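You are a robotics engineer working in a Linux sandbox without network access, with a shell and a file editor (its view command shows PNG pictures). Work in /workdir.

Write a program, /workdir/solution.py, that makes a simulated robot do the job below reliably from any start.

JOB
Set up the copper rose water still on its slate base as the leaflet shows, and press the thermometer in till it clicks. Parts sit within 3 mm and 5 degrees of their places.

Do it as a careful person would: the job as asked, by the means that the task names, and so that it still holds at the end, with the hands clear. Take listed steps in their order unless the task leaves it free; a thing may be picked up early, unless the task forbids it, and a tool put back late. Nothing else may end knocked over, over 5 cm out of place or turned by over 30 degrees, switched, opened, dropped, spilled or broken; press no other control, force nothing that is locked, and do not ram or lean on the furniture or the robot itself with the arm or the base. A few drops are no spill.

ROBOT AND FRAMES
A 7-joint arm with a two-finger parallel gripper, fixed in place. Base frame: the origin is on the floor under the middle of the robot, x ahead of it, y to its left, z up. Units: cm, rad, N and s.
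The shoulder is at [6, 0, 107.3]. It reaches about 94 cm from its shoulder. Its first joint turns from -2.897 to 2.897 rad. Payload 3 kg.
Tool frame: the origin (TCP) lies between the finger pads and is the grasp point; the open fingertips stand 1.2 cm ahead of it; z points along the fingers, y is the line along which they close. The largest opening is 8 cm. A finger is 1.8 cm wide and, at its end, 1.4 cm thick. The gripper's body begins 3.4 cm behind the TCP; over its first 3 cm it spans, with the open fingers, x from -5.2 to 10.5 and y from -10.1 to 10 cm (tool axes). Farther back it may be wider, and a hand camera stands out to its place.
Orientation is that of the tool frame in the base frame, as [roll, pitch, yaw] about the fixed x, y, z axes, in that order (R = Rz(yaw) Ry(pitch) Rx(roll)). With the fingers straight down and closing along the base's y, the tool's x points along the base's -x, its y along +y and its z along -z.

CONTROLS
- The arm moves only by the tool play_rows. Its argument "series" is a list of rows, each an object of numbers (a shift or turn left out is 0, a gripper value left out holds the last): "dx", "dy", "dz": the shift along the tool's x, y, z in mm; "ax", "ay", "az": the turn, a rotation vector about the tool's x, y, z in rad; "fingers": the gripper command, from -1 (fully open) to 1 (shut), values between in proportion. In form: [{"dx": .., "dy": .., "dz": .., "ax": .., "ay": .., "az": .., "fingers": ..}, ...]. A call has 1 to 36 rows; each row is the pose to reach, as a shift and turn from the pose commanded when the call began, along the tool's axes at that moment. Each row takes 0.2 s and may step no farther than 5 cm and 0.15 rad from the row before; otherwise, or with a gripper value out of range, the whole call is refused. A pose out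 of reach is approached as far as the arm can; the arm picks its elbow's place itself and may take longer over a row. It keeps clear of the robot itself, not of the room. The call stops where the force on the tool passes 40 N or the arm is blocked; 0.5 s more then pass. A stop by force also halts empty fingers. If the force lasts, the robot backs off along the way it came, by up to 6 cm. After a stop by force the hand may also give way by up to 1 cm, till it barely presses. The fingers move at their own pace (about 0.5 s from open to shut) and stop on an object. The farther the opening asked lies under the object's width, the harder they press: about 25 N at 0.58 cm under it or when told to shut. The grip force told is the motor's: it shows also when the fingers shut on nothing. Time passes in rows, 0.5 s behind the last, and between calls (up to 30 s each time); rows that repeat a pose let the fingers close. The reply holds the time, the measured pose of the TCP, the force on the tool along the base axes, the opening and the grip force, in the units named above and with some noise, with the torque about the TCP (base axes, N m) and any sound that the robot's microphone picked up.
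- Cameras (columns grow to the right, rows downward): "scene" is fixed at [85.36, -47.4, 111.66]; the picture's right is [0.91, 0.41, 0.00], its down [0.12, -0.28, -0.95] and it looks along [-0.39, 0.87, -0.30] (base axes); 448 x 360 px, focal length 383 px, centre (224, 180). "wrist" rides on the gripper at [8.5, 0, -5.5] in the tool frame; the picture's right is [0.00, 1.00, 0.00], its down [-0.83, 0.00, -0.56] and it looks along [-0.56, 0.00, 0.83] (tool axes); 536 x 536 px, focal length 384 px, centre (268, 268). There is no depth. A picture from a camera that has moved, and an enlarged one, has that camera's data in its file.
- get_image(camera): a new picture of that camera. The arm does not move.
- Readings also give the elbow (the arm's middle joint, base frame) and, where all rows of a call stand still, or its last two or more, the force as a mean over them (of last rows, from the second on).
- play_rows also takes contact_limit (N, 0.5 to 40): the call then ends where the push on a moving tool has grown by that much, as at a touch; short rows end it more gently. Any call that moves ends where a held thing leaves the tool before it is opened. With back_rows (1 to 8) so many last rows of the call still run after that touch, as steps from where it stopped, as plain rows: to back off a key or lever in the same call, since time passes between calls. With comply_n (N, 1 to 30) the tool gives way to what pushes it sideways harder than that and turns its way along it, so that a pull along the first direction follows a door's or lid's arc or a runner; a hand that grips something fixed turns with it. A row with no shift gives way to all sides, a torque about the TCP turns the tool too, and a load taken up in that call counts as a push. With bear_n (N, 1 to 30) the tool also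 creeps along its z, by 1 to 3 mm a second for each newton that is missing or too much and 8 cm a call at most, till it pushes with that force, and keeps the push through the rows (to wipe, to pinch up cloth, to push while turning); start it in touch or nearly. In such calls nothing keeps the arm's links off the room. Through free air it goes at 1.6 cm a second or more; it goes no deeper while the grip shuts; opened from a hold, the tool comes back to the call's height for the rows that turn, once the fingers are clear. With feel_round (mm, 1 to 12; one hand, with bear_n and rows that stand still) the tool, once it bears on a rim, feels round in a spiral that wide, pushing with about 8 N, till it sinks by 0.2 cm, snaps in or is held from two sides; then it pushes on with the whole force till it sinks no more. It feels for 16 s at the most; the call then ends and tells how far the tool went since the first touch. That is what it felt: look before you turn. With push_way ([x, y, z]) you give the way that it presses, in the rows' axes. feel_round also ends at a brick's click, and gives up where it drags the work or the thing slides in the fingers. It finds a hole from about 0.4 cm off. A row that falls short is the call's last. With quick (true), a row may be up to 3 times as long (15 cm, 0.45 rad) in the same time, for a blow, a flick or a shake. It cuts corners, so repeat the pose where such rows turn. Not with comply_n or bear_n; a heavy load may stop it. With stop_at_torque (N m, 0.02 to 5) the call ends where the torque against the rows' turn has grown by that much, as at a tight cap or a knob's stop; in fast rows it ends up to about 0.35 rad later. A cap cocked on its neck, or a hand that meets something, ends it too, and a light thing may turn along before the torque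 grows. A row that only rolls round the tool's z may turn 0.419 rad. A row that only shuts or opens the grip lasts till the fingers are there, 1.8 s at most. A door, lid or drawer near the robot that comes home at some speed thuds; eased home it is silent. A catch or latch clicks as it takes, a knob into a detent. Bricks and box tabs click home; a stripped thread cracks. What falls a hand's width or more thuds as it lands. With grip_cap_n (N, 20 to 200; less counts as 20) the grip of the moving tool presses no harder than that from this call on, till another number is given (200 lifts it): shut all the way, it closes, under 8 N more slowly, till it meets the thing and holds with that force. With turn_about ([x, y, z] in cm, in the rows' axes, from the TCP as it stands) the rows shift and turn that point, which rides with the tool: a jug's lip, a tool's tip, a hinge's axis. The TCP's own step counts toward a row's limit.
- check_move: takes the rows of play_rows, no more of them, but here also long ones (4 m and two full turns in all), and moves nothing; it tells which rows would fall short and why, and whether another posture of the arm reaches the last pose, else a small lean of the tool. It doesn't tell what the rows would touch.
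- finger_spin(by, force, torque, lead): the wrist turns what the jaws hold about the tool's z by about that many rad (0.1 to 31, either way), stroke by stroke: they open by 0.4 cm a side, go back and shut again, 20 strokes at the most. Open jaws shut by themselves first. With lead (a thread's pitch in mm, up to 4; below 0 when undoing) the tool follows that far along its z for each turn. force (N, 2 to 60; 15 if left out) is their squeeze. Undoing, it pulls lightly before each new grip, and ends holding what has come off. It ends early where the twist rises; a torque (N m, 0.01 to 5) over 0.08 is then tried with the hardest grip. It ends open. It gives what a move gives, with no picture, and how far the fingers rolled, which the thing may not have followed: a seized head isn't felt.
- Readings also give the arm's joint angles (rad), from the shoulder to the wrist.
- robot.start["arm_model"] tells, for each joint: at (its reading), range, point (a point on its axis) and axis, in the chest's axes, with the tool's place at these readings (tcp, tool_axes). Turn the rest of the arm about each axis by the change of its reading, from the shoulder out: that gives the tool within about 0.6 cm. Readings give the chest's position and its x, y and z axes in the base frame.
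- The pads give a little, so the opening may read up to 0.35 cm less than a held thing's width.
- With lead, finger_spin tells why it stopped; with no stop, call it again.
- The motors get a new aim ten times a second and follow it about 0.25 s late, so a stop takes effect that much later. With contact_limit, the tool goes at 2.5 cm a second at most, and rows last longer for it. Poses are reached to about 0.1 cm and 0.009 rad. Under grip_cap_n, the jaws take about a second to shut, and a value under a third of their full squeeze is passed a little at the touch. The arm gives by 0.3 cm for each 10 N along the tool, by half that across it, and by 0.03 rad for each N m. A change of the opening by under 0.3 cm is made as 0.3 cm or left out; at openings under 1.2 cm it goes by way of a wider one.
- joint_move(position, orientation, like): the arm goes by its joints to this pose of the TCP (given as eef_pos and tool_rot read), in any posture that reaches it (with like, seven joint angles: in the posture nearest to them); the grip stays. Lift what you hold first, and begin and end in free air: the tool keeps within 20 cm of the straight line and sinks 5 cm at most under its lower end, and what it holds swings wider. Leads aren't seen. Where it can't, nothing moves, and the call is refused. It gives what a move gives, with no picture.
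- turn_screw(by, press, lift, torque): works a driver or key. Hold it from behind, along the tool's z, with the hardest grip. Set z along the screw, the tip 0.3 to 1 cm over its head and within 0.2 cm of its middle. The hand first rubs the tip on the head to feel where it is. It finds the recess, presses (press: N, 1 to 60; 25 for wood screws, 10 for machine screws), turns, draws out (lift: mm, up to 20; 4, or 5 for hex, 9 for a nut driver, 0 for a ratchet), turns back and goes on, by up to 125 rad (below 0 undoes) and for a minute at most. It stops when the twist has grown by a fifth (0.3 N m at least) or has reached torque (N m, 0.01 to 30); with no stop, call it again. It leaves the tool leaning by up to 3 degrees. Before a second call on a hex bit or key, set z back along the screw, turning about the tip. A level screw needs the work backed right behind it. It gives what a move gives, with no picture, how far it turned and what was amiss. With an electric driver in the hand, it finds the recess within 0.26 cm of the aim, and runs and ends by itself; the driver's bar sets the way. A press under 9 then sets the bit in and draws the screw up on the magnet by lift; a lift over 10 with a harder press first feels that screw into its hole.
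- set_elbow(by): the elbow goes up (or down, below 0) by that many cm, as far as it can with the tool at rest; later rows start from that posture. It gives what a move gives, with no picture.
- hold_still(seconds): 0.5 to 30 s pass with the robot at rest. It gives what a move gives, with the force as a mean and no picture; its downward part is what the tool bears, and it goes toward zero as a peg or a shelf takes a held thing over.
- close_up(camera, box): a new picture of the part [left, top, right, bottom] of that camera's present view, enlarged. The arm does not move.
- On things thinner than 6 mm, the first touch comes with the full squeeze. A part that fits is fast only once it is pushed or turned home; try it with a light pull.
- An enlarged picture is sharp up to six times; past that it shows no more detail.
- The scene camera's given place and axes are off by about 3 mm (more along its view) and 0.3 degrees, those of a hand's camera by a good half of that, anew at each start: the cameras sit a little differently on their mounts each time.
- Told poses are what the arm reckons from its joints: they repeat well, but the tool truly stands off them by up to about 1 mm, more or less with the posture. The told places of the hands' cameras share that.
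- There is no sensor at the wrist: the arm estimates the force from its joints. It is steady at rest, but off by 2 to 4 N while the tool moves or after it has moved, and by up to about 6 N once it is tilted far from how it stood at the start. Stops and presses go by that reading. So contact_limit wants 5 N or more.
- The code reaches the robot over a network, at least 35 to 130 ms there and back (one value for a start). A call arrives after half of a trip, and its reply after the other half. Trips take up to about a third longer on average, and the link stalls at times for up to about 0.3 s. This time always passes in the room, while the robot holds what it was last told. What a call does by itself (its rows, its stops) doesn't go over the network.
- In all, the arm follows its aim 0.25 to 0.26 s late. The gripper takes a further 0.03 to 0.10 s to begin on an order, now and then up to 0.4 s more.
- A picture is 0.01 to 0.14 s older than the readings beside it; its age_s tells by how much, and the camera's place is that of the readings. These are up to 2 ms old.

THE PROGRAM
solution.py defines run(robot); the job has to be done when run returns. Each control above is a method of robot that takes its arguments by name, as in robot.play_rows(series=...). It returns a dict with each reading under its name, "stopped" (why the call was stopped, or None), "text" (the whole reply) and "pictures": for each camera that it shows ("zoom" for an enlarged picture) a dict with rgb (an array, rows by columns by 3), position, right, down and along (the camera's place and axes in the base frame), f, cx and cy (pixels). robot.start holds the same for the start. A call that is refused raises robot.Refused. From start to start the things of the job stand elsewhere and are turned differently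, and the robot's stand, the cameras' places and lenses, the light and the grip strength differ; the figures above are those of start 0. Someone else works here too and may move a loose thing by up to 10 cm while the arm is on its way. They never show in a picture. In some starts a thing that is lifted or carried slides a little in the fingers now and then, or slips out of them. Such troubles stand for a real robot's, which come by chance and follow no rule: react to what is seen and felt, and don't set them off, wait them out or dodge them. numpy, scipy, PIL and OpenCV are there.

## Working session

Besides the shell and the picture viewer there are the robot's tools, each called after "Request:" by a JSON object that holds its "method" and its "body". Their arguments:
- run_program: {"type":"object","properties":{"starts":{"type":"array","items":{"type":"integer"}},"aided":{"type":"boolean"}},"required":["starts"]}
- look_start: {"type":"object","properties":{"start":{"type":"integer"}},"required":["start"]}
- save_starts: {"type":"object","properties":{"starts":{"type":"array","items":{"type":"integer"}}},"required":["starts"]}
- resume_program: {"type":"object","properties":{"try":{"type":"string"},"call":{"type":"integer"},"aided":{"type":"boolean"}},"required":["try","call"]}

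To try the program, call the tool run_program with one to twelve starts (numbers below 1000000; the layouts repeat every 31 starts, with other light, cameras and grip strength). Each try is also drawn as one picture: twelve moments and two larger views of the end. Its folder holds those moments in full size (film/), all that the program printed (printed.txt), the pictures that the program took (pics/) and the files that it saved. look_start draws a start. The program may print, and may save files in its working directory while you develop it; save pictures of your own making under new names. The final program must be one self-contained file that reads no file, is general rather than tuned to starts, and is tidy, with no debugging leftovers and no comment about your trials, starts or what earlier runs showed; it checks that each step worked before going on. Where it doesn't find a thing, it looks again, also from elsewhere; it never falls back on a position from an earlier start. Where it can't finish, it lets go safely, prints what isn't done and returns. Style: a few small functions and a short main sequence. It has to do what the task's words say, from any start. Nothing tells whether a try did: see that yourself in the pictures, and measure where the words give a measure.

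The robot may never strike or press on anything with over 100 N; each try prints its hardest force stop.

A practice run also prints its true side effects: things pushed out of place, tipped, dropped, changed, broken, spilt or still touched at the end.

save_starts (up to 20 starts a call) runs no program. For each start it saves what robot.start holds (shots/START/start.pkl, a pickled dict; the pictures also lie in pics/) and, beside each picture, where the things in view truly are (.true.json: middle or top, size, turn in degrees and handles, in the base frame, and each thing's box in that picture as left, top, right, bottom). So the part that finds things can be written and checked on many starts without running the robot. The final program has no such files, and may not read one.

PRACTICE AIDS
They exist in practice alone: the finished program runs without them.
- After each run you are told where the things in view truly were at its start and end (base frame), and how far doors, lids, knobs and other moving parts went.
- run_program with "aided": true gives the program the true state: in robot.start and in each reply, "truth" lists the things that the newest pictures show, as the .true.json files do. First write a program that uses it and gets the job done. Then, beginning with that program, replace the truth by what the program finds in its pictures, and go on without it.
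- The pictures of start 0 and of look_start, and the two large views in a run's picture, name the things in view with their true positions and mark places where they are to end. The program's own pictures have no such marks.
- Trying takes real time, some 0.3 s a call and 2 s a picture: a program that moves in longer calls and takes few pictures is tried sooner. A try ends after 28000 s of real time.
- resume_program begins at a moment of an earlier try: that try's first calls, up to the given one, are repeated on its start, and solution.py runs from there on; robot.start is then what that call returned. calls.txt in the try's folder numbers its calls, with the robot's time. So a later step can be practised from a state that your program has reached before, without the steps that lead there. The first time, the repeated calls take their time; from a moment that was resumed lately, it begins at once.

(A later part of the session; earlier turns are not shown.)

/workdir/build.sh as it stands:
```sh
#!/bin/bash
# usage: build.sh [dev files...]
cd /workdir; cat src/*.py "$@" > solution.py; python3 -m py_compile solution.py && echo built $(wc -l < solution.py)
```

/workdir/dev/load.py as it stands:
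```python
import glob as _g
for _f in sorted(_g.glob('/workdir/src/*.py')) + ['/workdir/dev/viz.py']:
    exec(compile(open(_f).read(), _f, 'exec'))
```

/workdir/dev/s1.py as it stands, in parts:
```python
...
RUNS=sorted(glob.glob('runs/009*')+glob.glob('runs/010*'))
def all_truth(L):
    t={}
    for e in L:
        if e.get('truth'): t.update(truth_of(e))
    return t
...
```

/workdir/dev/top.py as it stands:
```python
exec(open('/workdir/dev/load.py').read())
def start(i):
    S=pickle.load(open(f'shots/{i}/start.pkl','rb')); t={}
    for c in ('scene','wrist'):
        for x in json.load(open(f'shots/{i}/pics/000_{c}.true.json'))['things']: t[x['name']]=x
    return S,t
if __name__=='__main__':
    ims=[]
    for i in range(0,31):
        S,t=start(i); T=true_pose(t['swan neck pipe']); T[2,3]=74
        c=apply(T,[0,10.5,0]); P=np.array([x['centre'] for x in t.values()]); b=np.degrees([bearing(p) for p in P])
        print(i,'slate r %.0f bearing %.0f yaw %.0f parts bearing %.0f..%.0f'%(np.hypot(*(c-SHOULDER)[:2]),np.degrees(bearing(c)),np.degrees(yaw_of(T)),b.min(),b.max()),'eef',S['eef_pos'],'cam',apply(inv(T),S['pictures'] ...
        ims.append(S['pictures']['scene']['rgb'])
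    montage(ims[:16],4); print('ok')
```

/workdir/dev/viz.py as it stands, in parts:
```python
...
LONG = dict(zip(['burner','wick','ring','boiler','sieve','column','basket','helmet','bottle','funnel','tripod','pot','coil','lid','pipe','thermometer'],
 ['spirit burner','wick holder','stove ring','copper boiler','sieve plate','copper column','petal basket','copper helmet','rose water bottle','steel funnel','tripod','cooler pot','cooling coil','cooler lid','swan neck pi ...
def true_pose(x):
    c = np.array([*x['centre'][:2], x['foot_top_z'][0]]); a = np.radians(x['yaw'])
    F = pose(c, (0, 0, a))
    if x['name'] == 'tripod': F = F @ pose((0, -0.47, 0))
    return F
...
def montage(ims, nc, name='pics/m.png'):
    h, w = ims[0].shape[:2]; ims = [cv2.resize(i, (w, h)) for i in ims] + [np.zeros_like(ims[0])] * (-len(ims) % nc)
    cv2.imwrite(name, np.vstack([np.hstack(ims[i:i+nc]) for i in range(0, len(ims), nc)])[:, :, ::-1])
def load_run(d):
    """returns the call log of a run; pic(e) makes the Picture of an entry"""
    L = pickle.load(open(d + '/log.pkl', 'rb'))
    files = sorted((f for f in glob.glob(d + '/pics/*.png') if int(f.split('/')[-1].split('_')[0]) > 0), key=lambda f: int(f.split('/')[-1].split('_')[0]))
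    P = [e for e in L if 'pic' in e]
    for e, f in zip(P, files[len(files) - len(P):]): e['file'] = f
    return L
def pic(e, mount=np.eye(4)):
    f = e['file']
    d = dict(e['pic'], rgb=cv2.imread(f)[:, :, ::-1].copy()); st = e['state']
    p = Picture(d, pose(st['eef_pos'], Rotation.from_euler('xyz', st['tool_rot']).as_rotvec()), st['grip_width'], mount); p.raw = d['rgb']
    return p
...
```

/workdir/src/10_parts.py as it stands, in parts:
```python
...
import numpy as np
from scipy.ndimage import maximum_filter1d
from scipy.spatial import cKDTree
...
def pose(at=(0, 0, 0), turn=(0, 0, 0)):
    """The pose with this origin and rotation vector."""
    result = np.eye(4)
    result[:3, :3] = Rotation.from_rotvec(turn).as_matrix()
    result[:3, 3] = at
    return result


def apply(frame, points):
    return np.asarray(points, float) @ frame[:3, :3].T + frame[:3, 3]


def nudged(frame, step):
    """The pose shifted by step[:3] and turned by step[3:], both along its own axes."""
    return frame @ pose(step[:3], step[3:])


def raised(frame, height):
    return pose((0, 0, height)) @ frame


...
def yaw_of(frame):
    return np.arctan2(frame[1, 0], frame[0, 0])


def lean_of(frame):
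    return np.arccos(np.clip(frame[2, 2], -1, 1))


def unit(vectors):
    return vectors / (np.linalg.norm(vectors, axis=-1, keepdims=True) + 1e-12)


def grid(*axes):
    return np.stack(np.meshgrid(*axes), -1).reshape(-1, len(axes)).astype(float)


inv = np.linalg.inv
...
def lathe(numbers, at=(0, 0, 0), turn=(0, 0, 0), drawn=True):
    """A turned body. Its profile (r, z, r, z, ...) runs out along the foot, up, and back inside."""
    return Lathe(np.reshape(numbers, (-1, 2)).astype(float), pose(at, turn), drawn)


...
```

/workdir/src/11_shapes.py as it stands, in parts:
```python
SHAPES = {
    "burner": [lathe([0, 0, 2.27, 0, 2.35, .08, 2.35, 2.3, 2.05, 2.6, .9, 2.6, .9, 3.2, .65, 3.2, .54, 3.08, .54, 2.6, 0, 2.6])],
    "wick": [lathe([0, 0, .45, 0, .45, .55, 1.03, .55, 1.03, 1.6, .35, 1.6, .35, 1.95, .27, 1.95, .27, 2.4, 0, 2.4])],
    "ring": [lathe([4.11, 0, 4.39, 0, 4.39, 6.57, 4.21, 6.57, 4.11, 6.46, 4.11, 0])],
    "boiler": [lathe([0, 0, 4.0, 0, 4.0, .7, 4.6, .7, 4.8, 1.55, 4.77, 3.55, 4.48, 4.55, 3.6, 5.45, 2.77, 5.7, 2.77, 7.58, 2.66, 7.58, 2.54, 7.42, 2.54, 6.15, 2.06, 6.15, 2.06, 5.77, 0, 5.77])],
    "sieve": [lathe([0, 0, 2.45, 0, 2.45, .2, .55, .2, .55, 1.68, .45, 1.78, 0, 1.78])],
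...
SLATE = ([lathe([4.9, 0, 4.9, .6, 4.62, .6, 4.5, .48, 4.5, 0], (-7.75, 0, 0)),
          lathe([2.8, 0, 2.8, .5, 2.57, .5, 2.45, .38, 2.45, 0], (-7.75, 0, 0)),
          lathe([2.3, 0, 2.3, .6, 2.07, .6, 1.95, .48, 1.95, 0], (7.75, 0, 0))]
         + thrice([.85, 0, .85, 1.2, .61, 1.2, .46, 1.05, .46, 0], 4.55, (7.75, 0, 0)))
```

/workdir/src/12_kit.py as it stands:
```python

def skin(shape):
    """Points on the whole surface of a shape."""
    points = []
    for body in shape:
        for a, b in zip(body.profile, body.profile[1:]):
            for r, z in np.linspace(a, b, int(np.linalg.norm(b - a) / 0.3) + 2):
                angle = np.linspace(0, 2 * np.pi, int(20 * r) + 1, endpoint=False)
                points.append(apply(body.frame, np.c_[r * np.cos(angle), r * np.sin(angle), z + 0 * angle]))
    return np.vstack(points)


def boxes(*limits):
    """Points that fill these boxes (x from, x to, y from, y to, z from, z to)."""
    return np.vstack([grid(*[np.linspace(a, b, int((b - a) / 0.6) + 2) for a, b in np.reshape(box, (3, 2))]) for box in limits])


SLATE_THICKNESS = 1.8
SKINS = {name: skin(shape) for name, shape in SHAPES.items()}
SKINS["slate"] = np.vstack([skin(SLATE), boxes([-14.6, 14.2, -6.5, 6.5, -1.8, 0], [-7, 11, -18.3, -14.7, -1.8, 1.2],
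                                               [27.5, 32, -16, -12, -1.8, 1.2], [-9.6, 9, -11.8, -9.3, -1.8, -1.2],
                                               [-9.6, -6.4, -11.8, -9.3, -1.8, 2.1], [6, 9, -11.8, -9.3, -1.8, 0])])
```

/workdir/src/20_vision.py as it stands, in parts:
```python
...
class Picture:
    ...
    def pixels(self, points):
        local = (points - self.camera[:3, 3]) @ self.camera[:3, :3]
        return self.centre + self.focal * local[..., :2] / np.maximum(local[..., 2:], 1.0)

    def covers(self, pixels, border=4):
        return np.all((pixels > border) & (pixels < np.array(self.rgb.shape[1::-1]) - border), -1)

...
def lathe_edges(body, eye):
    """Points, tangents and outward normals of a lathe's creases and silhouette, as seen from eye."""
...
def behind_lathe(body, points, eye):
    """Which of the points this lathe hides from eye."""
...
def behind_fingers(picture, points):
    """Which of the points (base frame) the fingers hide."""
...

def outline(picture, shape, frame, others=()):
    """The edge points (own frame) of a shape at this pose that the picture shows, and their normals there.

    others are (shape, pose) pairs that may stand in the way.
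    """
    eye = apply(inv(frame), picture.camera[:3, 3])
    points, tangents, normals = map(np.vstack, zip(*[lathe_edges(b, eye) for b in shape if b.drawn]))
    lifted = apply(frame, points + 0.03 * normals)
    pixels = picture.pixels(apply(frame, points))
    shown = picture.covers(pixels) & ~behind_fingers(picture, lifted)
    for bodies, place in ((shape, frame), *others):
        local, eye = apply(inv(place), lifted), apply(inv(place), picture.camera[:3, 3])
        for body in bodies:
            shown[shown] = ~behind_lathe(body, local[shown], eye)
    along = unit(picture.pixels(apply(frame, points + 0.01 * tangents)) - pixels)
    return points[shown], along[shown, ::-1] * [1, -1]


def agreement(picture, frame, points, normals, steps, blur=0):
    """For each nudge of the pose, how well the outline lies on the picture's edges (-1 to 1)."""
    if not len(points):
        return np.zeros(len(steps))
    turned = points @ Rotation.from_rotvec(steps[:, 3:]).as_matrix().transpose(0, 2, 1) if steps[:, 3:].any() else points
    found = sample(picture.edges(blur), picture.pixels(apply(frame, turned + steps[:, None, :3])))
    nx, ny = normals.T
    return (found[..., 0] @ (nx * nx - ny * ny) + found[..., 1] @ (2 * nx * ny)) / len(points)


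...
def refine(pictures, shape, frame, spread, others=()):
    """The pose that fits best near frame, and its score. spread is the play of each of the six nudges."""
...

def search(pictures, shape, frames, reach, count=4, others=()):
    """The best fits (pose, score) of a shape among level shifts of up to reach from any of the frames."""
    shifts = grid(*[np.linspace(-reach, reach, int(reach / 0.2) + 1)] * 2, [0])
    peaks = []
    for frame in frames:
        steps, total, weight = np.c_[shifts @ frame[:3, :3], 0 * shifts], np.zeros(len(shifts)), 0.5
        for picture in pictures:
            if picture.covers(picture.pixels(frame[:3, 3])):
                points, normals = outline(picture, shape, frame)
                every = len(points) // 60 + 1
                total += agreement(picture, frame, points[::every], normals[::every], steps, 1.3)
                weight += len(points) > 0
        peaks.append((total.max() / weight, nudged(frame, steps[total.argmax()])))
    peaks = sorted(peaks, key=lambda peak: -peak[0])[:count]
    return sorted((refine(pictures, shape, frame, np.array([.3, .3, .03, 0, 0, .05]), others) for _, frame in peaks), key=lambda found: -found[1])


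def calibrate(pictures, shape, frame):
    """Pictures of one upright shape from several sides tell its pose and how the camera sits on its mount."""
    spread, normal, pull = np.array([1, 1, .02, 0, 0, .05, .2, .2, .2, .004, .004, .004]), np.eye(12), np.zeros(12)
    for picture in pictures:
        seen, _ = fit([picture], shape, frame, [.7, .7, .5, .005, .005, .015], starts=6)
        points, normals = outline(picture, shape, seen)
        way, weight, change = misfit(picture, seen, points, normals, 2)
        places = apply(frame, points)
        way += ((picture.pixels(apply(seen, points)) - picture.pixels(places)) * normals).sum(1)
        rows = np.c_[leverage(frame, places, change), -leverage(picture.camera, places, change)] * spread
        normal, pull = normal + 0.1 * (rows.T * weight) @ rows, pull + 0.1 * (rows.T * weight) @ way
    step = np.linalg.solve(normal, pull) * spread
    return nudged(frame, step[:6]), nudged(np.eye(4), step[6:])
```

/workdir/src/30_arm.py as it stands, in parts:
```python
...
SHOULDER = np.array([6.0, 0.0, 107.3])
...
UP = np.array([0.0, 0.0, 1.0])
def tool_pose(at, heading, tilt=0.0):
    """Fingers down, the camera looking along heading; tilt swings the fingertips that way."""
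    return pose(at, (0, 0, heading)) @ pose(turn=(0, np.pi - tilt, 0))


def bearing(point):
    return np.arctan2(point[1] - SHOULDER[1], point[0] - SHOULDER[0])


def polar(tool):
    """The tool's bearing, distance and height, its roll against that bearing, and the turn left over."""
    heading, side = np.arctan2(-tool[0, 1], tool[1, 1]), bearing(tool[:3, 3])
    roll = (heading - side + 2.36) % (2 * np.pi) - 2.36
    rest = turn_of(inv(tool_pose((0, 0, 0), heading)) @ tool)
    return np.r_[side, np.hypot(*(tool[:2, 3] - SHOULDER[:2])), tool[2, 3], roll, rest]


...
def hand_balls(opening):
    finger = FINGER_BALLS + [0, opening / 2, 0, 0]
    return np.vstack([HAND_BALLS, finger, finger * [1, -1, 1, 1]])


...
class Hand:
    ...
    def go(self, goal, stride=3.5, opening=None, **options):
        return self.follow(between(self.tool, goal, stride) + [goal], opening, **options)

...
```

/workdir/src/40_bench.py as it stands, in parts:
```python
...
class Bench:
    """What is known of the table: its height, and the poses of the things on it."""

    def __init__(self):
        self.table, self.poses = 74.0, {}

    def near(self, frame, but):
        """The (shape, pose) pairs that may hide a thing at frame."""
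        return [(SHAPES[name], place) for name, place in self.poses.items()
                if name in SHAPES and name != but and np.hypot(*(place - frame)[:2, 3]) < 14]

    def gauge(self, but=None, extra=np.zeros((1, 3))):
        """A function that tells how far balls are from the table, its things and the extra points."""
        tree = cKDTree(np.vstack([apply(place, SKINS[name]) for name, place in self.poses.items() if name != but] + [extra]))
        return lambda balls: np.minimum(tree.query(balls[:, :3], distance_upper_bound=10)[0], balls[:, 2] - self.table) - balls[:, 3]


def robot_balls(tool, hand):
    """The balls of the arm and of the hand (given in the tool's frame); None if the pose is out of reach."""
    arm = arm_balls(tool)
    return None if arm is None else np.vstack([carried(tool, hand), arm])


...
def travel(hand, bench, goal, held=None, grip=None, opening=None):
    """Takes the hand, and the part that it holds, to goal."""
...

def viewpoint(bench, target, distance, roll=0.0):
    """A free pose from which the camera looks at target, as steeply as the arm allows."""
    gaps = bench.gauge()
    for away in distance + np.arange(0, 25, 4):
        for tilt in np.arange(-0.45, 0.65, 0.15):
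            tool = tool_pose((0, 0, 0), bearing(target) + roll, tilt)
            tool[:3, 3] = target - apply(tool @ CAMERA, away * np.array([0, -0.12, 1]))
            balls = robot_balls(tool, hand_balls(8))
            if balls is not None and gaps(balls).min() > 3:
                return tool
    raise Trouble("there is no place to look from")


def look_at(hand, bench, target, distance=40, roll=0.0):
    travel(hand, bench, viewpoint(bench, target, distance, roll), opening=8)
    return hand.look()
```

View /workdir/pics/m.png

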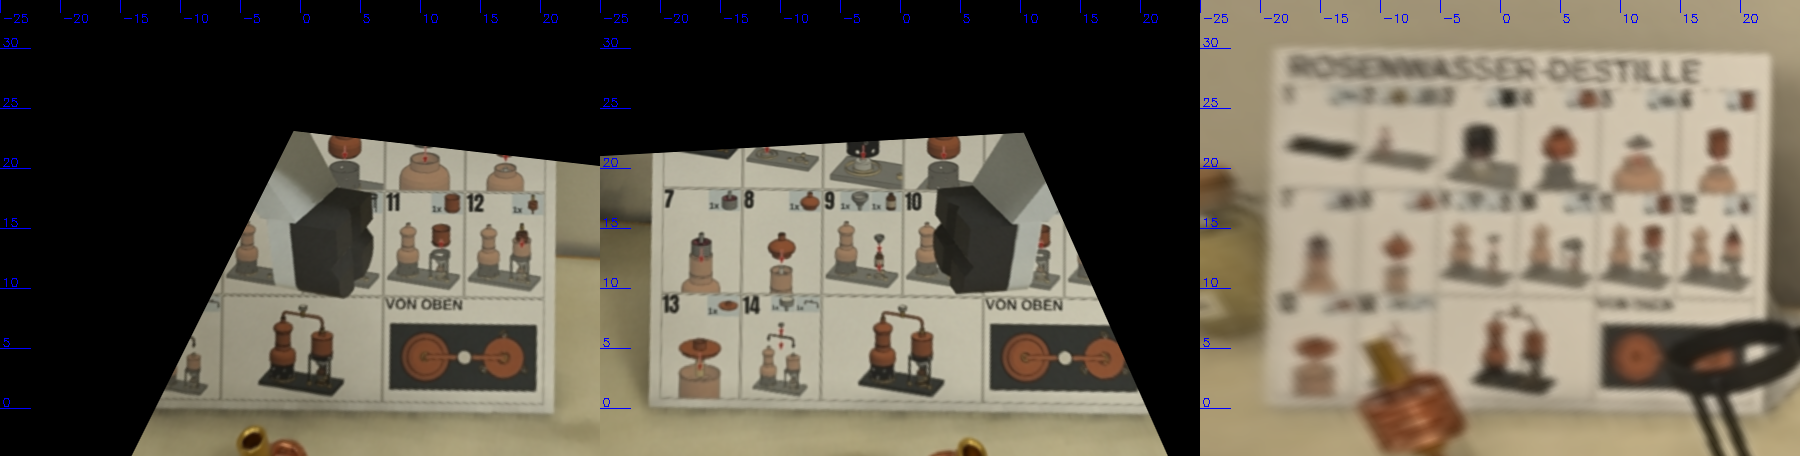

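```bash
cd /workdir
python3 - <<'EOF'
s=open('src/10_parts.py').read()
s=s.replace("import maximum_filter1d","import maximum_filter1d, minimum_filter")
s=s.rstrip()+'''


def stroke(start, end):
    """A straight line on the leaflet, which leans back from its foot."""
    a, b = apply(pose((0, 0, 0.5), (1.065, 0, 0)), [[*start, 0], [*end, 0]])
    turn = unit(np.cross([0, 0, 1], b - a)) * np.arccos(unit(b - a)[2])
    return lathe([.01, 0, .01, np.linalg.norm(b - a)], a, turn)


'''
open('src/10_parts.py','w').write(s)
s=open('src/11_shapes.py').read().rstrip()+'''
LEAFLET = ([stroke((x0, y), (x1, y)) for x0, x1, y in ((-21, 21, 0), (7.4, 19.6, 1.4), (7.4, 19.6, 7), (-20, 20, 9.4), (-20, 20, 18.1))]
           + [stroke((x, y0), (x, y1)) for x, y0, y1 in ((-21, 0, 29.7), (21, 0, 29.7), (7.4, 1.4, 7), (19.6, 1.4, 7))])

'''
open('src/11_shapes.py','w').write(s)
EOF
cat > dev/s4.py <<'EOF'
exec(open('/workdir/dev/s1.py').read().split("if __name__")[0])
import sys
cal=pickle.load(open('dev/cal.pkl','rb'))
HOLD={'wick':(-4.8,-16.5,.6),'funnel':(.7,-16.5,-.3),'coil':(7.7,-16.5,-1.2),'thermometer':(29.7,-14,.1),'pipe':(-.27,-10.47,-1.2)}
res={}
for r in RUNS[int(sys.argv[1])::2]:
    S,m=cal[r]; L=load_run(r); E=[e for e in L if 'pic' in e]; P=[pic(e,m) for e in E]; sv=P[6:]; tr=all_truth(L)
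    t=time.time()
    F=search(sv,LEAFLET,[S@pose((0,24,-1.8),(0,0,a)) for a in np.arange(-.45,.46,.03)],14,3)
    print(r,'leaflet',[(round(s,2),(inv(S)@f)[:2,3].round(1).tolist(),round(yaw_of(inv(S)@f),2)) for f,s in F[:2]],'%.1fs'%(time.time()-t)); t=time.time()
    tiles=[S@pose(q) for q in grid(np.arange(-48,49,12),np.arange(-19,30,12),[-1.8])]
    line=''
    for n in SHAPES:
        fr=([S@pose(HOLD[n])] if n in HOLD else [])+(tiles if n!='pipe' else [])
        F=search(sv,SHAPES[n],fr,6,5); res[r,n]=F
        good=[s for f,s in F if np.linalg.norm((f-tr[n])[:3,3])<.6]; bad=[(s,f) for f,s in F if np.linalg.norm((f-tr[n])[:3,3])>=.6]
        w=''
        if bad:
            k=min(tr,key=lambda k:np.hypot(*(tr[k]-bad[0][1])[:2,3])); w='%.2f@%s'%(bad[0][0],k if np.hypot(*(tr[k]-bad[0][1])[:2,3])<4 else '-')
        line+=' %s %s/%s;'%(n,'%.2f'%good[0] if good else 'NONE',w)
    print('  ',line,'%.0fs'%(time.time()-t),flush=True)
EOF
export OMP_NUM_THREADS=1 OPENBLAS_NUM_THREADS=1; python3 dev/s4.py 0 > /tmp/a.txt 2>&1 & python3 dev/s4.py 1 > /tmp/b.txt 2>&1; wait; cat /tmp/a.txt /tmp/b.txt
```

```text
runs/009_start16 leaflet [(np.float64(0.51), [-8.2, 18.8], np.float64(0.14)), (np.float64(0.48), [-8.3, 18.8], np.float64(0.13))] 3.3s
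    burner 0.57/0.32@-; wick 0.36/0.25@lid; ring 0.69/0.36@-; boiler 0.60/0.32@-; sieve NONE/0.42@burner; column NONE/0.38@-; basket 0.50/0.42@burner; helmet 0.63/0.26@pot; bottle 0.51/0.37@burner; funnel 0.60/0.40@burner; tripod 0.19/0.12@-; pot 0.52/0.30@-; coil 0.48/0.09@-; lid 0.59/0.31@pot; pipe 0.38/; thermometer NONE/0.43@wick; 12s
runs/010_start13 leaflet [(np.float64(0.53), [0.4, 24.6], np.float64(0.08)), (np.float64(0.38), [0.3, 24.4], np.float64(0.06))] 3.5s
    burner 0.54/0.31@-; wick NONE/0.39@helmet; ring 0.67/0.34@pot; boiler 0.60/0.23@boiler; sieve 0.47/0.34@burner; column 0.60/0.29@-; basket 0.49/0.33@burner; helmet 0.62/0.22@burner; bottle 0.53/0.22@helmet; funnel 0.65/0.31@bottle; tripod 0.63/0.21@-; pot 0.57/0.25@helmet; coil 0.53/0.09@helmet; lid 0.63/0.35@pot; pipe 0.34/; thermometer 0.61/0.40@wick; 12s
runs/010_start26 leaflet [(np.float64(0.49), [-11.0, 22.1], np.float64(-0.1)), (np.float64(0.38), [-9.9, 22.1], np.float64(-0.09))] 3.5s
    burner 0.29/0.26@-; wick 0.41/0.26@-; ring 0.65/0.32@pot; boiler 0.64/0.27@basket; sieve 0.52/0.42@basket; column 0.62/0.34@basket; basket 0.57/0.22@burner; helmet 0.60/0.18@-; bottle 0.54/0.22@wick; funnel 0.59/0.28@bottle; tripod 0.24/0.11@-; pot 0.59/0.24@boiler; coil NONE/0.31@basket; lid 0.64/0.37@pot; pipe 0.32/; thermometer 0.60/0.39@wick; 11s
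runs/010_start4 leaflet [(np.float64(0.51), [7.3, 21.6], np.float64(0.08)), (np.float64(0.44), [7.2, 22.0], np.float64(0.06))] 2.2s
    burner 0.55/0.31@-; wick 0.41/0.33@helmet; ring 0.67/0.37@-; boiler 0.64/0.32@-; sieve 0.51/0.31@-; column 0.59/0.36@coil; basket 0.55/0.38@coil; helmet 0.64/0.30@pot; bottle NONE/0.25@basket; funnel 0.63/0.35@basket; tripod 0.38/0.12@-; pot 0.60/0.29@helmet; coil 0.45/0.13@-; lid 0.65/0.43@pot; pipe 0.37/; thermometer 0.48/0.37@-; 11s
runs/009_start5 leaflet [(np.float64(0.3), [-1.7, 24.6], np.float64(0.08)), (np.float64(0.28), [0.1, 24.7], np.float64(0.08))] 3.9s
    burner 0.54/0.28@-; wick 0.44/0.29@burner; ring 0.65/0.33@-; boiler 0.62/0.21@-; sieve 0.40/0.36@burner; column 0.60/0.33@-; basket 0.60/0.38@burner; helmet 0.62/0.24@basket; bottle 0.54/0.23@burner; funnel NONE/0.37@burner; tripod NONE/0.18@tripod; pot 0.60/0.21@boiler; coil 0.51/0.18@column; lid 0.66/0.36@pot; pipe 0.40/; thermometer 0.61/0.38@wick; 12s
runs/010_start25 leaflet [(np.float64(0.5), [0.0, 17.3], np.float64(0.04)), (np.float64(0.49), [0.0, 17.3], np.float64(0.05))] 3.5s
    burner 0.57/0.30@-; wick 0.37/0.35@helmet; ring 0.67/0.34@-; boiler 0.63/0.22@-; sieve 0.54/0.33@-; column 0.59/0.35@-; basket 0.43/0.45@burner; helmet 0.63/0.22@pot; bottle 0.60/0.41@burner; funnel 0.64/0.37@burner; tripod 0.31/0.12@pot; pot 0.50/0.23@helmet; coil 0.52/0.43@coil; lid 0.65/0.31@-; pipe 0.36/; thermometer 0.56/0.39@wick; 11s
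runs/010_start29 leaflet [(np.float64(0.51), [4.1, 20.4], np.float64(0.03)), (np.float64(0.36), [4.4, 20.1], np.float64(0.05))] 3.5s
    burner 0.46/0.30@lid; wick 0.38/0.37@helmet; ring 0.64/0.32@-; boiler 0.61/0.26@column; sieve 0.55/0.30@basket; column 0.59/0.35@-; basket 0.54/0.27@burner; helmet 0.64/0.21@lid; bottle 0.49/0.22@burner; funnel NONE/0.38@-; tripod 0.25/0.12@helmet; pot 0.57/0.23@boiler; coil 0.53/0.18@column; lid 0.62/0.32@pot; pipe 0.33/; thermometer 0.64/0.40@lid; 11s
runs/010_start9 leaflet [(np.float64(0.28), [0.9, 20.9], np.float64(0.02)), (np.float64(0.2), [-5.7, 20.6], np.float64(0.06))] 3.5s
    burner 0.52/0.30@-; wick 0.40/0.25@-; ring 0.69/0.32@-; boiler 0.61/0.21@-; sieve NONE/0.37@basket; column 0.60/0.30@-; basket 0.62/0.33@burner; helmet 0.62/0.17@-; bottle 0.53/0.10@-; funnel 0.57/0.34@burner; tripod NONE/0.15@-; pot 0.60/0.35@ring; coil 0.41/0.14@basket; lid 0.64/0.38@pot; pipe 0.37/; thermometer 0.61/0.37@wick; 12s
```

```bash
cd /workdir; python3 - <<'EOF'
s=open('src/20_vision.py').read()
a=s.index('def outline('); b=s.index('def agreement(')
s=s[:a]+'''def in_view(picture, points):
    return picture.covers(picture.pixels(points)) & ~behind_fingers(picture, points)


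def outline(picture, shape, frame, others=(), cropped=True):
    """The edge points (own frame) of a shape at this pose that the picture shows, and their normals there.

    others are (shape, pose) pairs that may stand in the way.
    """
    eye = apply(inv(frame), picture.camera[:3, 3])
    points, tangents, normals = map(np.vstack, zip(*[lathe_edges(b, eye) for b in shape if b.drawn]))
    lifted = apply(frame, points + 0.03 * normals)
    shown = in_view(picture, lifted) | (not cropped)
    for bodies, place in ((shape, frame), *others):
        local, eye = apply(inv(place), lifted), apply(inv(place), picture.camera[:3, 3])
        for body in bodies:
            shown[shown] = ~behind_lathe(body, local[shown], eye)
    points, tangents = points[shown], tangents[shown]
    along = unit(picture.pixels(apply(frame, points + 0.01 * tangents)) - picture.pixels(apply(frame, points)))
    return points, along[:, ::-1] * [1, -1]


'''+s[b:]
a=s.index('def search('); b=s.index('def calibrate(')
s=s[:a]+'''def search(pictures, shape, frames, reach, allowed=None, others=()):
    """The best fit (pose, score) of a shape among level shifts of up to reach from any of the frames.

    allowed tells for points whether the shape's middle may be there.
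    """
    shifts = grid(*[np.linspace(-reach, reach, int(reach / 0.18) + 2)] * 2, [0])
    middle = np.array([0, 0, max(body.profile[:, 1].max() for body in shape) / 2]) * (shape is not LEAFLET)
    peaks = []
    for frame in frames:
        kept = shifts[allowed(apply(frame, middle) + shifts)] if allowed else shifts
        steps, total, count = np.c_[kept @ frame[:3, :3], 0 * kept], np.zeros(len(kept)), np.zeros(len(kept))
        for picture in pictures:
            seen = in_view(picture, apply(frame, middle) + kept)
            if seen.any():
                points, normals = outline(picture, shape, frame, cropped=False)
                chosen = np.random.default_rng(0).permutation(len(points))[:70]
                total[seen] += agreement(picture, frame, points[chosen], normals[chosen], steps[seen], 1.3)
                count += seen
        if count.any():
            merit = total / (count + 0.5)
            peaks.append((merit.max(), nudged(frame, steps[merit.argmax()])))
    found = [refine(pictures, shape, frame, np.array([.3, .3, .03, .01, .01, .05]), others)
             for _, frame in sorted(peaks, key=lambda peak: -peak[0])[:5]]
    return max(found, key=lambda result: result[1], default=(frames[0], 0))


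'''+s[b:]
open('src/20_vision.py','w').write(s)
s=open('src/11_shapes.py').read()
s=s.replace(", (-20, 20, 9.4), (-20, 20, 18.1))]",")]").replace("(-21, 0, 29.7), (21, 0, 29.7)","(-21, 0, 18), (21, 0, 18)")
open('src/11_shapes.py','w').write(s)
EOF
cat > dev/s4.py <<'EOF'
exec(open('/workdir/dev/s1.py').read().split("if __name__")[0])
import sys
cal=pickle.load(open('dev/cal.pkl','rb'))
HOLD={'wick':(-4.8,-16.5,.6),'funnel':(.7,-16.5,-.3),'coil':(7.7,-16.5,-1.2),'thermometer':(29.7,-14,.1),'pipe':(-.27,-10.47,-1.2)}
for r in RUNS[int(sys.argv[1])::2]:
    S,m=cal[r]; L=load_run(r); E=[e for e in L if 'pic' in e]; P=[pic(e,m) for e in E]; sv=P[6:]; tr=all_truth(L)
    t=time.time()
    f,s=search(sv,LEAFLET,[S@pose((0,24,-1.8),(0,0,a)) for a in np.arange(-.45,.46,.02)],14)
    print(r,'leaflet',round(s,2),(inv(S)@f)[:2,3].round(1).tolist(),round(yaw_of(inv(S)@f),2),'%.1fs'%(time.time()-t)); t=time.time()
    tiles=[S@pose(q) for q in grid(np.arange(-50,51,10),np.arange(-20,31,10),[-1.8])]
    line=''; known={}
    for n in 'pipe ring boiler lid helmet pot column tripod bottle funnel coil burner basket sieve thermometer wick'.split():
        tree=cKDTree(np.vstack([apply(p,SKINS[k][::5])[:,:2] for k,p in known.items()]+[apply(S,SKINS['slate'])[:,:2],apply(f,boxes([-21,21,0,14,0,0]))[:,:2]]))
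        free=lambda X: tree.query(X[:,:2],distance_upper_bound=1.0)[0]>1
        c=[search(sv,SHAPES[n],tiles,5,free)] if n!='pipe' else []
        if n=='tripod': c=[search(sv,SHAPES[n],[c[0][0]@pose(turn=(0,0,a)) for a in np.arange(0,2.1,.07)],.4)]
        if n in HOLD: c.append(search(sv,SHAPES[n],[S@pose(HOLD[n])],.5))
        F,s=max(c,key=lambda x:x[1]); e=np.linalg.norm((F-tr[n])[:3,3])
        line+=' %s %.2f%s'%(n,s,'' if e<.25 else ' ERR%.1f'%e)
        if s>.44 or n=='pipe': known[n]=F
    print('  ',line,'%.0fs'%(time.time()-t),flush=True)
EOF
export OMP_NUM_THREADS=1 OPENBLAS_NUM_THREADS=1; python3 dev/s4.py 0 > /tmp/a.txt 2>&1 & python3 dev/s4.py 1 > /tmp/b.txt 2>&1; wait; cat /tmp/a.txt /tmp/b.txt
```

```text
runs/009_start16 leaflet 0.58 [-8.2, 18.7] 0.13 6.6s
    pipe 0.28 ring 0.69 boiler 0.60 lid 0.59 helmet 0.63 pot 0.58 column 0.61 tripod 0.59 bottle 0.51 funnel 0.59 coil 0.41 burner 0.58 basket 0.50 sieve 0.45 thermometer 0.55 wick 0.36 19s
runs/010_start13 leaflet 0.59 [0.4, 24.6] 0.08 6.6s
    pipe 0.25 ring 0.32 ERR48.0 boiler 0.61 lid 0.63 helmet 0.63 pot 0.60 column 0.60 tripod 0.63 bottle 0.53 funnel 0.33 ERR25.0 coil 0.52 burner 0.54 basket 0.51 sieve 0.47 thermometer 0.61 wick 0.24 ERR0.8 20s
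runs/010_start26 leaflet 0.55 [-11.0, 22.2] -0.1 6.6s
    pipe 0.22 ring 0.60 boiler 0.64 lid 0.64 helmet 0.29 ERR17.6 pot 0.56 column 0.62 tripod 0.64 bottle 0.54 funnel 0.61 coil 0.19 ERR66.2 burner 0.55 basket 0.57 sieve 0.52 thermometer 0.27 ERR80.6 wick 0.41 20s
runs/010_start4 leaflet 0.55 [7.3, 21.6] 0.07 6.5s
    pipe 0.25 ring 0.62 boiler 0.64 lid 0.65 helmet 0.64 pot 0.61 column 0.63 tripod 0.64 bottle 0.54 funnel 0.64 coil 0.46 burner 0.55 basket 0.55 sieve 0.51 thermometer 0.51 wick 0.40 18s
runs/009_start5 leaflet 0.58 [-4.6, 24.4] 0.09 6.7s
    pipe 0.29 ring 0.61 boiler 0.62 lid 0.66 helmet 0.62 pot 0.37 ERR0.3 column 0.61 tripod 0.21 ERR2.5 bottle 0.54 funnel 0.35 ERR35.5 coil 0.50 burner 0.54 basket 0.60 sieve 0.43 thermometer 0.27 ERR14.9 wick 0.43 19s
runs/010_start25 leaflet 0.55 [0.0, 17.2] 0.04 6.6s
    pipe 0.35 ring 0.67 boiler 0.63 lid 0.65 helmet 0.63 pot 0.55 column 0.60 tripod 0.65 bottle 0.59 funnel 0.66 coil 0.56 burner 0.56 basket 0.43 sieve 0.53 thermometer 0.56 wick 0.37 20s
runs/010_start29 leaflet 0.42 [3.2, 20.2] 0.02 6.5s
    pipe 0.26 ring 0.65 boiler 0.61 lid 0.62 helmet 0.65 pot 0.60 column 0.59 tripod 0.63 bottle 0.49 funnel 0.27 ERR37.2 coil 0.51 burner 0.51 basket 0.54 sieve 0.55 thermometer 0.64 wick 0.38 19s
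runs/010_start9 leaflet 0.52 [8.3, 21.2] 0.02 6.7s
    pipe 0.24 ring 0.69 boiler 0.60 lid 0.64 helmet 0.63 pot 0.59 column 0.29 ERR15.3 tripod 0.67 bottle 0.53 funnel 0.58 coil 0.42 burner 0.53 basket 0.62 sieve 0.53 thermometer 0.60 wick 0.40 18s
```

```bash
cd /workdir; cat > dev/s5.py <<'EOF'
exec(open('/workdir/dev/s1.py').read().split("if __name__")[0])
cal=pickle.load(open('dev/cal.pkl','rb')); ims=[]
for r,n in (('runs/010_start13','ring'),('runs/010_start26','helmet'),('runs/010_start9','column'),('runs/010_start26','thermometer'),('runs/010_start13','funnel'),('runs/009_start5','tripod')):
    S,m=cal[r]; L=load_run(r); E=[e for e in L if 'pic' in e]; sv=[pic(e,m) for e in E][6:]; F=all_truth(L)[n]
    q=(inv(S)@F)[:3,3]; T=S@pose((round(q[0],-1),round(q[1],-1),-1.8)); sh=grid(*[np.arange(-2,2.01,.05)]*2,[0]); d=(inv(T)@F)[:3,3]
    row=[]; tot=0
    for p in sv:
        if in_view(p,apply(F,[[0,0,3]]))[0]:
            P,N=outline(p,SHAPES[n],T,cropped=False); c=np.random.default_rng(0).permutation(len(P))[:70]
            a=agreement(p,T,P[c],N[c],np.c_[sh+d,0*sh],1.3); tot=tot+a; row.append(round(a[len(a)//2],2))
    print(r,n,q,row,refine(sv,SHAPES[n],F,np.array([.3,.3,.03,.01,.01,.05]))[1],'max',tot.max()/(len(row)+.5),sh[tot.argmax()], search(sv,SHAPES[n],[T],5)[1])
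    ims.append(cv2.resize(np.dstack([(np.clip(tot/len(row)*500,0,255)).reshape(81,81).astype(np.uint8)]*3),(243,243)))
montage(ims,6)
EOF
python3 dev/s5.py
```

```text
runs/010_start13 ring [-23.521  -5.18   -1.803] [np.float64(0.53), np.float64(0.51), np.float64(0.49)] 0.6670269193771717 max 0.4437338113324113 [-0.05  0.05  0.  ] 0.19092058580556673
runs/010_start26 helmet [-33.822  -4.275  -1.795] [np.float64(0.43), np.float64(0.25), np.float64(0.46)] 0.604731718299496 max 0.327068310019276 [0.05 0.   0.  ] 0.2017371954621985
runs/010_start9 column [-26.623  -4.66   -1.802] [np.float64(0.53), np.float64(0.55), np.float64(0.47)] 0.6086750264344134 max 0.44591997744689454 [-0.05  0.05  0.  ] 0.2270525095071729
runs/010_start26 thermometer [ 35.798 -16.115  -1.795] [np.float64(0.35), np.float64(0.39)] 0.585998725752318 max 0.3565723893703111 [ 0.15 -0.05  0.  ] 0.14520939754798373
runs/010_start13 funnel [-14.057 -14.384  -1.803] [np.float64(0.35), np.float64(0.56)] 0.6521046708827777 max 0.36083060284718294 [0. 0. 0.] 0.1028350617570356
runs/009_start5 tripod [24.416 16.088 -1.806] [np.float64(-0.01), np.float64(0.21), np.float64(0.24)] 0.6585785236421422 max 0.12670578304630248 [0.   0.05 0.  ] 0.08502807290312323
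```

```bash
cd /workdir; python3 - <<'EOF'
s=open('src/20_vision.py').read()
s=s.replace('''    middle = np.array([0, 0, max(body.profile[:, 1].max() for body in shape) / 2]) * (shape is not LEAFLET)
    peaks = []
''','''    middle, peaks = middle_of(shape), []
''')
open('src/20_vision.py','w').write(s)
s=open('src/12_kit.py').read()
s=s.replace('''def skin(shape):''','''def middle_of(shape):
    return np.mean([apply(body.frame, [0, 0, body.profile[:, 1].mean()]) for body in shape], 0)


def skin(shape):''')
s=s[:s.index('SLATE_THICKNESS')]+'''TABLE, SLATE_TOP, TOWER = 74.0, 75.8, 7.75
SKINS = {name: skin(shape) for name, shape in SHAPES.items()}
SKINS["slate"] = np.vstack([skin(SLATE), boxes([-14.6, 14.2, -6.5, 6.5, -1.8, 0],      # the slate itself
                                               [-7, 11, -18.3, -14.7, -1.8, 1.2],      # the rack
                                               [27.5, 32, -16, -12, -1.8, 1.2],        # the block
                                               [-9.6, -6.4, -11.8, -9.3, -1.8, 2.1],   # the pipe's cradle
                                               [-6.4, 9, -11.8, -9.3, -1.8, 0],
                                               [-58, -39, 35, 37, 6, 12])])            # the jars
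SKINS["leaflet"] = np.vstack([apply(pose(turn=(1.065, 0, 0)), boxes([-21.5, 21.5, 0, 31, 0, 0.3])), boxes([-21.5, 21.5, 0, 20, 0, 0.3])])

# Where a part may wait in a holder, in the slate's frame.
HOLDERS = {"wick": (-4.8, -16.5, .6), "funnel": (.7, -16.5, -.3), "coil": (7.7, -16.5, -1.2),
           "thermometer": (29.7, -14, .1), "pipe": (-.27, -10.47, -1.2)}

# The parts in the leaflet's order: what each goes on, how far its foot is above the foot of that, how
# deep it goes in, and where it is gripped (height, width, and the radius for a grip on the wall).
Part = namedtuple("Part", "title on rise depth height width wall")
KIT = {
    "burner": Part("spirit burner", "slate", 0, 0.6, 2.1, 4.7, 0),
    "wick": Part("wick holder", "burner", 2.65, 0.55, 2.0, 2.05, 0),
    "ring": Part("stove ring", "slate", 0, 5.1, 5.9, 0.4, 4.22),
    "boiler": Part("boiler", "ring", 5.87, 0.7, 7.15, 5.55, 0),
    "sieve": Part("sieve plate", "boiler", 6.15, 1.45, 1.7, 1.1, 0),
    "column": Part("column", "boiler", 6.58, 1.4, 5.0, 5.7, 0),
    "basket": Part("petal basket", "column", 1.4, 4.8, 5.4, 1.1, 0),
    "helmet": Part("helmet", "column", 5.2, 1.8, 6.0, 1.8, 0),
    "bottle": Part("bottle", "slate", 0, 1.2, 4.3, 3.7, 0),
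    "funnel": Part("funnel", "bottle", 5.26, 1.5, 3.9, 4.2, 0),
    "tripod": Part("tripod", "slate", 0, 9.4, 11.7, 0.45, 3.83),
    "pot": Part("cooler pot", "tripod", 11.3, 1.0, 6.8, 0.45, 3.78),
    "coil": Part("cooling coil", "pot", -1.3, 9.05, 10.5, 1.6, 0),
    "lid": Part("cooler lid", "pot", 7.15, 2.95, 2.2, 2.45, 0),
    "pipe": Part("swan neck pipe", "coil", 10.19, 1.2, 6.7, 1.56, 0),
    "thermometer": Part("thermometer", "pipe", 6.57, 1.1, 2.25, 3.0, 0),
}
LEFT = ("burner", "wick", "ring", "boiler", "sieve", "column", "basket", "helmet")
TURNS = {"tripod": 3, "pipe": 1}        # the parts that are not round, and how many ways round they fit
NARROW = ("sieve", "basket")            # let go inside a neck, where the fingers have little room

'''
open('src/12_kit.py','w').write(s)
s=open('src/40_bench.py').read()
s=s.replace('''    """What is known of the table: its height, and the poses of the things on it."""''','''    """The poses of the things on the table, and the names of the parts that are in place."""''')
s=s.replace("self.table, self.poses = 74.0, {}","self.poses, self.done = {}, []").replace("self.table","TABLE")
s=s.replace('''def viewpoint(bench, target, distance, roll=0.0):''','''def viewpoint(bench, target, distance, roll=0.0, steepest=-0.45):''').replace("np.arange(-0.45, 0.65, 0.15)","np.arange(steepest, 0.65, 0.15)")
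s=s.replace('''def look_at(hand, bench, target, distance=40, roll=0.0):
    travel(hand, bench, viewpoint(bench, target, distance, roll), opening=8)''','''def look_at(hand, bench, target, distance=40, roll=0.0, steepest=-0.45):
    travel(hand, bench, viewpoint(bench, target, distance, roll, steepest), opening=8)''')
open('src/40_bench.py','w').write(s)
EOF
cat > src/60_plan.py <<'EOF'
# -------------------------------------------------------------------------------- choosing a grip

HEADINGS = 24


def seat_of(bench, name):
    """Where a part belongs, going by where the parts under it really stand."""
    part, slate = KIT[name], bench.poses["slate"]
    seat = slate @ pose((-TOWER if name in LEFT else TOWER, 0, 0))
    if name == "pipe":
        left, right = bench.poses["helmet"][:3, 3], bench.poses["coil"][:3, 3]
        return pose((*(left + right)[:2] / 2, right[2] + part.rise), (0, 0, np.arctan2(*(right - left)[1::-1])))
    if name == "thermometer":
        return raised(bench.poses["pipe"], part.rise)
    if part.on != "slate":
        under = bench.poses[part.on][:3, 3]
        seat[:3, 3] = under + np.clip(seat[:3, 3] - under, -0.03, 0.03) * [1, 1, 0] + [0, 0, part.rise]
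    return seat


def jaws(name):
    """The opening with which the fingers come and go."""
    return KIT[name].width + (0.6 if name in NARROW else 1.3)


def grip_at(name, heading, tilt, side):
    """The part's pose in the tool's frame for one way of gripping it."""
    part = KIT[name]
    height = part.height + 1.2 * (np.cos(tilt) - 1) + 0.9 * abs(np.sin(tilt))
    return inv(pose(turn=(0, 0, 2 * np.pi * heading / HEADINGS)) @ tool_pose((0, side * part.wall, height), 0, tilt))


def backed(name, frame, distance):
    """The shift that takes the open fingers off a part at frame."""
    return pose(distance * (unit(frame[:3, 2] + [0, 0, 0.1]) if KIT[name].wall else UP))


def awkwardness(name, frame, grip, gaps):
    """How hard it is to bring the hand to this grip on a part at frame; infinite if it can't be done."""
    tool, hand, cost = frame @ inv(grip), hand_balls(jaws(name)), 0.0
    if tool[2, 2] > -0.35:
        return np.inf
    for distance in (0, 1.5, 3.5, 6, 9):
        balls = robot_balls(backed(name, frame, distance) @ tool, hand)
        if balls is None:
            return np.inf
        room = gaps(balls) / np.minimum(1.5 * balls[:, 3], 3)
        if room.min() < 0.1:
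            return np.inf
        cost += np.sum(np.maximum(1 - room, 0) ** 2 * np.minimum(balls[:, 3], 3))
    return cost + 0.1 * (polar(tool)[3] - 0.3) ** 2 + 3 * (1 + tool[2, 2])


def turned_seats(name, seat):
    count = TURNS.get(name, HEADINGS)
    return [seat @ pose(turn=(0, 0, 2 * np.pi * k / count)) for k in range(count)]


def best_seat(bench, name, seat, grip):
    """The cost and the turn of the seat that suits a part held in this grip."""
    gaps = bench.gauge(name)
    return min(((awkwardness(name, turned, grip, gaps), turned) for turned in turned_seats(name, seat)), key=lambda pair: pair[0])


def choose_grip(bench, name, seat):
    """The cost and the grip that can best both pick the part and bring it to seat."""
    frame, gaps, best = bench.poses[name], bench.gauge(), (np.inf, None)
    for tilt in sorted(np.arange(-1.05, 1.1, 0.175), key=abs):
        for side in (1, -1) if KIT[name].wall else (0,):
            grips = [grip_at(name, heading, tilt, side) for heading in range(HEADINGS)]
            picks = sorted((awkwardness(name, frame, grip, gaps) + 6 * tilt ** 2, k) for k, grip in enumerate(grips))
            for cost, k in picks[:HEADINGS if name in TURNS else 1]:
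                if cost < best[0]:
                    best = min(best, (cost + best_seat(bench, name, seat, grips[k])[0], grips[k]), key=lambda pair: pair[0])
        if best[0] < 6 * tilt ** 2 + 3:
            break
    return best

EOF
cat > dev/p1.py <<'EOF'
exec(open('/workdir/dev/top.py').read().split("if __name__")[0])
import sys
def bench_of(i):
    S,t=start(i); b=Bench(); T=true_pose(t['swan neck pipe']); T[2,3]=75.8; b.poses['slate']=T@pose((.27,10.47,0))
    for n,l in LONG.items():
        if l not in t: print(i,'missing',n); continue
        x=t[l]; F=true_pose(x)
        if x['tilt']>10:
            h=max(bd.profile[:,1].max() for bd in SHAPES[n]); a={5:-2.3,29:1.,26:2.4}[i]
            F=pose(x['centre'][:2]+[74+(2.64 if n=='coil' else 2.04*np.cos(1.075)+.45*np.sin(1.075))],(0,0,a))@pose(turn=(0,np.radians(x['tilt']),0))@pose((0,0,-h/2))
        elif n not in TURNS: F=pose(F[:3,3],(0,0,bearing(F[:3,3])))
        b.poses[n]=F
    ys=[apply(inv(b.poses['slate']),p[:3,3]) for n,p in b.poses.items()]
    b.poses['leaflet']=b.poses['slate']@pose((0,max([20]+[q[1]+6 for q in ys if abs(q[0])<18]),-1.8))
    if any(abs(q[0])>=18 and abs(q[0])<26 and q[1]>15 for q in ys): b.poses['leaflet']=b.poses['leaflet']@pose((0,8,0))
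    return b
if __name__=='__main__':
  for i in range(int(sys.argv[1]),31,2):
    b=bench_of(i); line=''; t0=time.time()
    for n in KIT:
        if n not in b.poses: b.poses[n]=seat_of(b,n); continue
        seat=seat_of(b,n); c,g=choose_grip(b,n,seat)
        tilt=np.degrees(np.pi-lean_of(inv(g))) if g is not None else 0
        if c>6 or tilt>1: line+=' %s(r%.0f) c%.0f t%.0f;'%(n,np.hypot(*(b.poses[n][:2,3]-SHOULDER[:2])),c,tilt)
        b.poses[n]=seat
    print(i,line,'%.0fs'%(time.time()-t0),flush=True)
EOF
export OMP_NUM_THREADS=1 OPENBLAS_NUM_THREADS=1; timeout 560 python3 dev/p1.py 0 > /tmp/a.txt 2>&1 & timeout 560 python3 dev/p1.py 1 > /tmp/b.txt 2>&1; wait; cat /tmp/a.txt /tmp/b.txt
```

```text
0  sieve(r55) c3 t10; bottle(r66) c6 t20; pipe(r52) c33 t0; 8s
2  sieve(r35) c4 t10; bottle(r49) c6 t20; lid(r74) c1 t10; pipe(r43) c33 t0; 8s
4  wick(r43) c2 t10; boiler(r81) c1 t10; sieve(r36) c3 t10; bottle(r52) c6 t20; lid(r87) c4 t30; pipe(r50) c33 t0; 8s
6  sieve(r49) c4 t10; bottle(r63) c6 t20; funnel(r65) c1 t20; pipe(r43) c33 t0; 8s
8  wick(r36) c3 t10; sieve(r60) c3 t10; bottle(r68) c6 t20; pipe(r42) c33 t0; 9s
10  sieve(r45) c4 t10; bottle(r66) c6 t20; funnel(r70) c3 t20; lid(r84) c2 t20; pipe(r47) c33 t0; 9s
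12  sieve(r35) c4 t10; bottle(r46) c6 t20; pipe(r42) c33 t0; 8s
14  boiler(r82) c1 t10; sieve(r57) c3 t10; column(r82) c1 t10; bottle(r49) c6 t10; pipe(r55) c33 t0; 8s
16  wick(r30) c3 t10; sieve(r24) c18 t30; bottle(r64) c6 t20; funnel(r32) c0 t10; pipe(r37) c33 t0; 8s
18  sieve(r68) c4 t10; bottle(r66) c6 t20; lid(r57) c3 t10; pipe(r40) c33 t0; 10s
20  sieve(r39) c4 t10; helmet(r88) c3 t30; bottle(r67) c6 t20; pipe(r47) c33 t0; 8s
22  boiler(r81) c1 t10; column(r80) c1 t10; bottle(r53) c6 t20; pipe(r49) c33 t0; 8s
24  sieve(r73) c5 t10; column(r80) c1 t10; bottle(r55) c10 t10; pipe(r48) c33 t0; 8s
26  sieve(r48) c3 t10; bottle(r43) c6 t20; funnel(r31) c0 t10; coil(r40) cinf t0; pipe(r42) c33 t0; 9s
28  sieve(r54) c3 t10; column(r83) c1 t10; bottle(r54) c6 t20; lid(r78) c2 t10; pipe(r53) c33 t0; 8s
30  sieve(r39) c4 t10; column(r89) c16 t50; bottle(r58) c6 t20; funnel(r75) c3 t10; pipe(r47) c33 t0; 9s
1  burner(r60) c1 t10; sieve(r42) c4 t10; bottle(r36) c6 t20; funnel(r32) c0 t10; pipe(r42) c33 t0; 8s
3  boiler(r87) c3 t30; sieve(r45) c6 t10; column(r89) c16 t50; bottle(r61) c6 t20; pipe(r57) c33 t0; 7s
5  sieve(r45) c4 t10; bottle(r51) c6 t20; funnel(r55) c17 t50; pipe(r52) c33 t0; 8s
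7  sieve(r53) c3 t10; bottle(r55) c6 t20; pipe(r41) c33 t0; thermometer(r31) c0 t10; 9s
9  ring(r87) c6 t30; sieve(r51) c4 t10; bottle(r46) c6 t20; pipe(r47) c33 t0; 8s
11  boiler(r87) c3 t30; sieve(r50) c4 t10; column(r81) c1 t10; bottle(r55) c6 t20; funnel(r72) c2 t10; pipe(r48) c33 t0; 8s
13  sieve(r50) c4 t10; column(r85) c3 t20; bottle(r45) c6 t20; pipe(r48) c33 t0; 9s
15  sieve(r77) c4 t10; column(r85) c3 t20; bottle(r64) c10 t20; pipe(r53) c33 t0; thermometer(r85) c3 t30; 8s
17  sieve(r53) c3 t10; column(r85) c3 t20; helmet(r82) c1 t10; bottle(r47) c6 t20; pipe(r48) c33 t0; 8s
19  sieve(r43) c4 t10; helmet(r85) c2 t20; bottle(r57) c6 t20; pipe(r47) c33 t0; 8s
21  wick(r43) c2 t10; boiler(r88) c3 t30; sieve(r45) c4 t10; bottle(r42) c8 t10; pipe(r48) c33 t0; 8s
23  sieve(r34) c5 t10; bottle(r40) c6 t20; funnel(r64) c1 t20; pipe(r42) c33 t0; 9s
25  sieve(r35) c4 t10; basket(r88) cinf t0; bottle(r51) c6 t20; pipe(r45) c33 t0; 9s
27  wick(r38) c2 t10; sieve(r46) c4 t10; column(r84) c2 t20; bottle(r40) c6 t20; funnel(r31) c1 t10; pipe(r43) c33 t0; 9s
29  burner(r66) c1 t10; sieve(r48) c3 t10; column(r85) c3 t20; bottle(r65) c6 t20; funnel(r38) cinf t0; lid(r80) c2 t10; pipe(r50) c33 t0; 11s
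```

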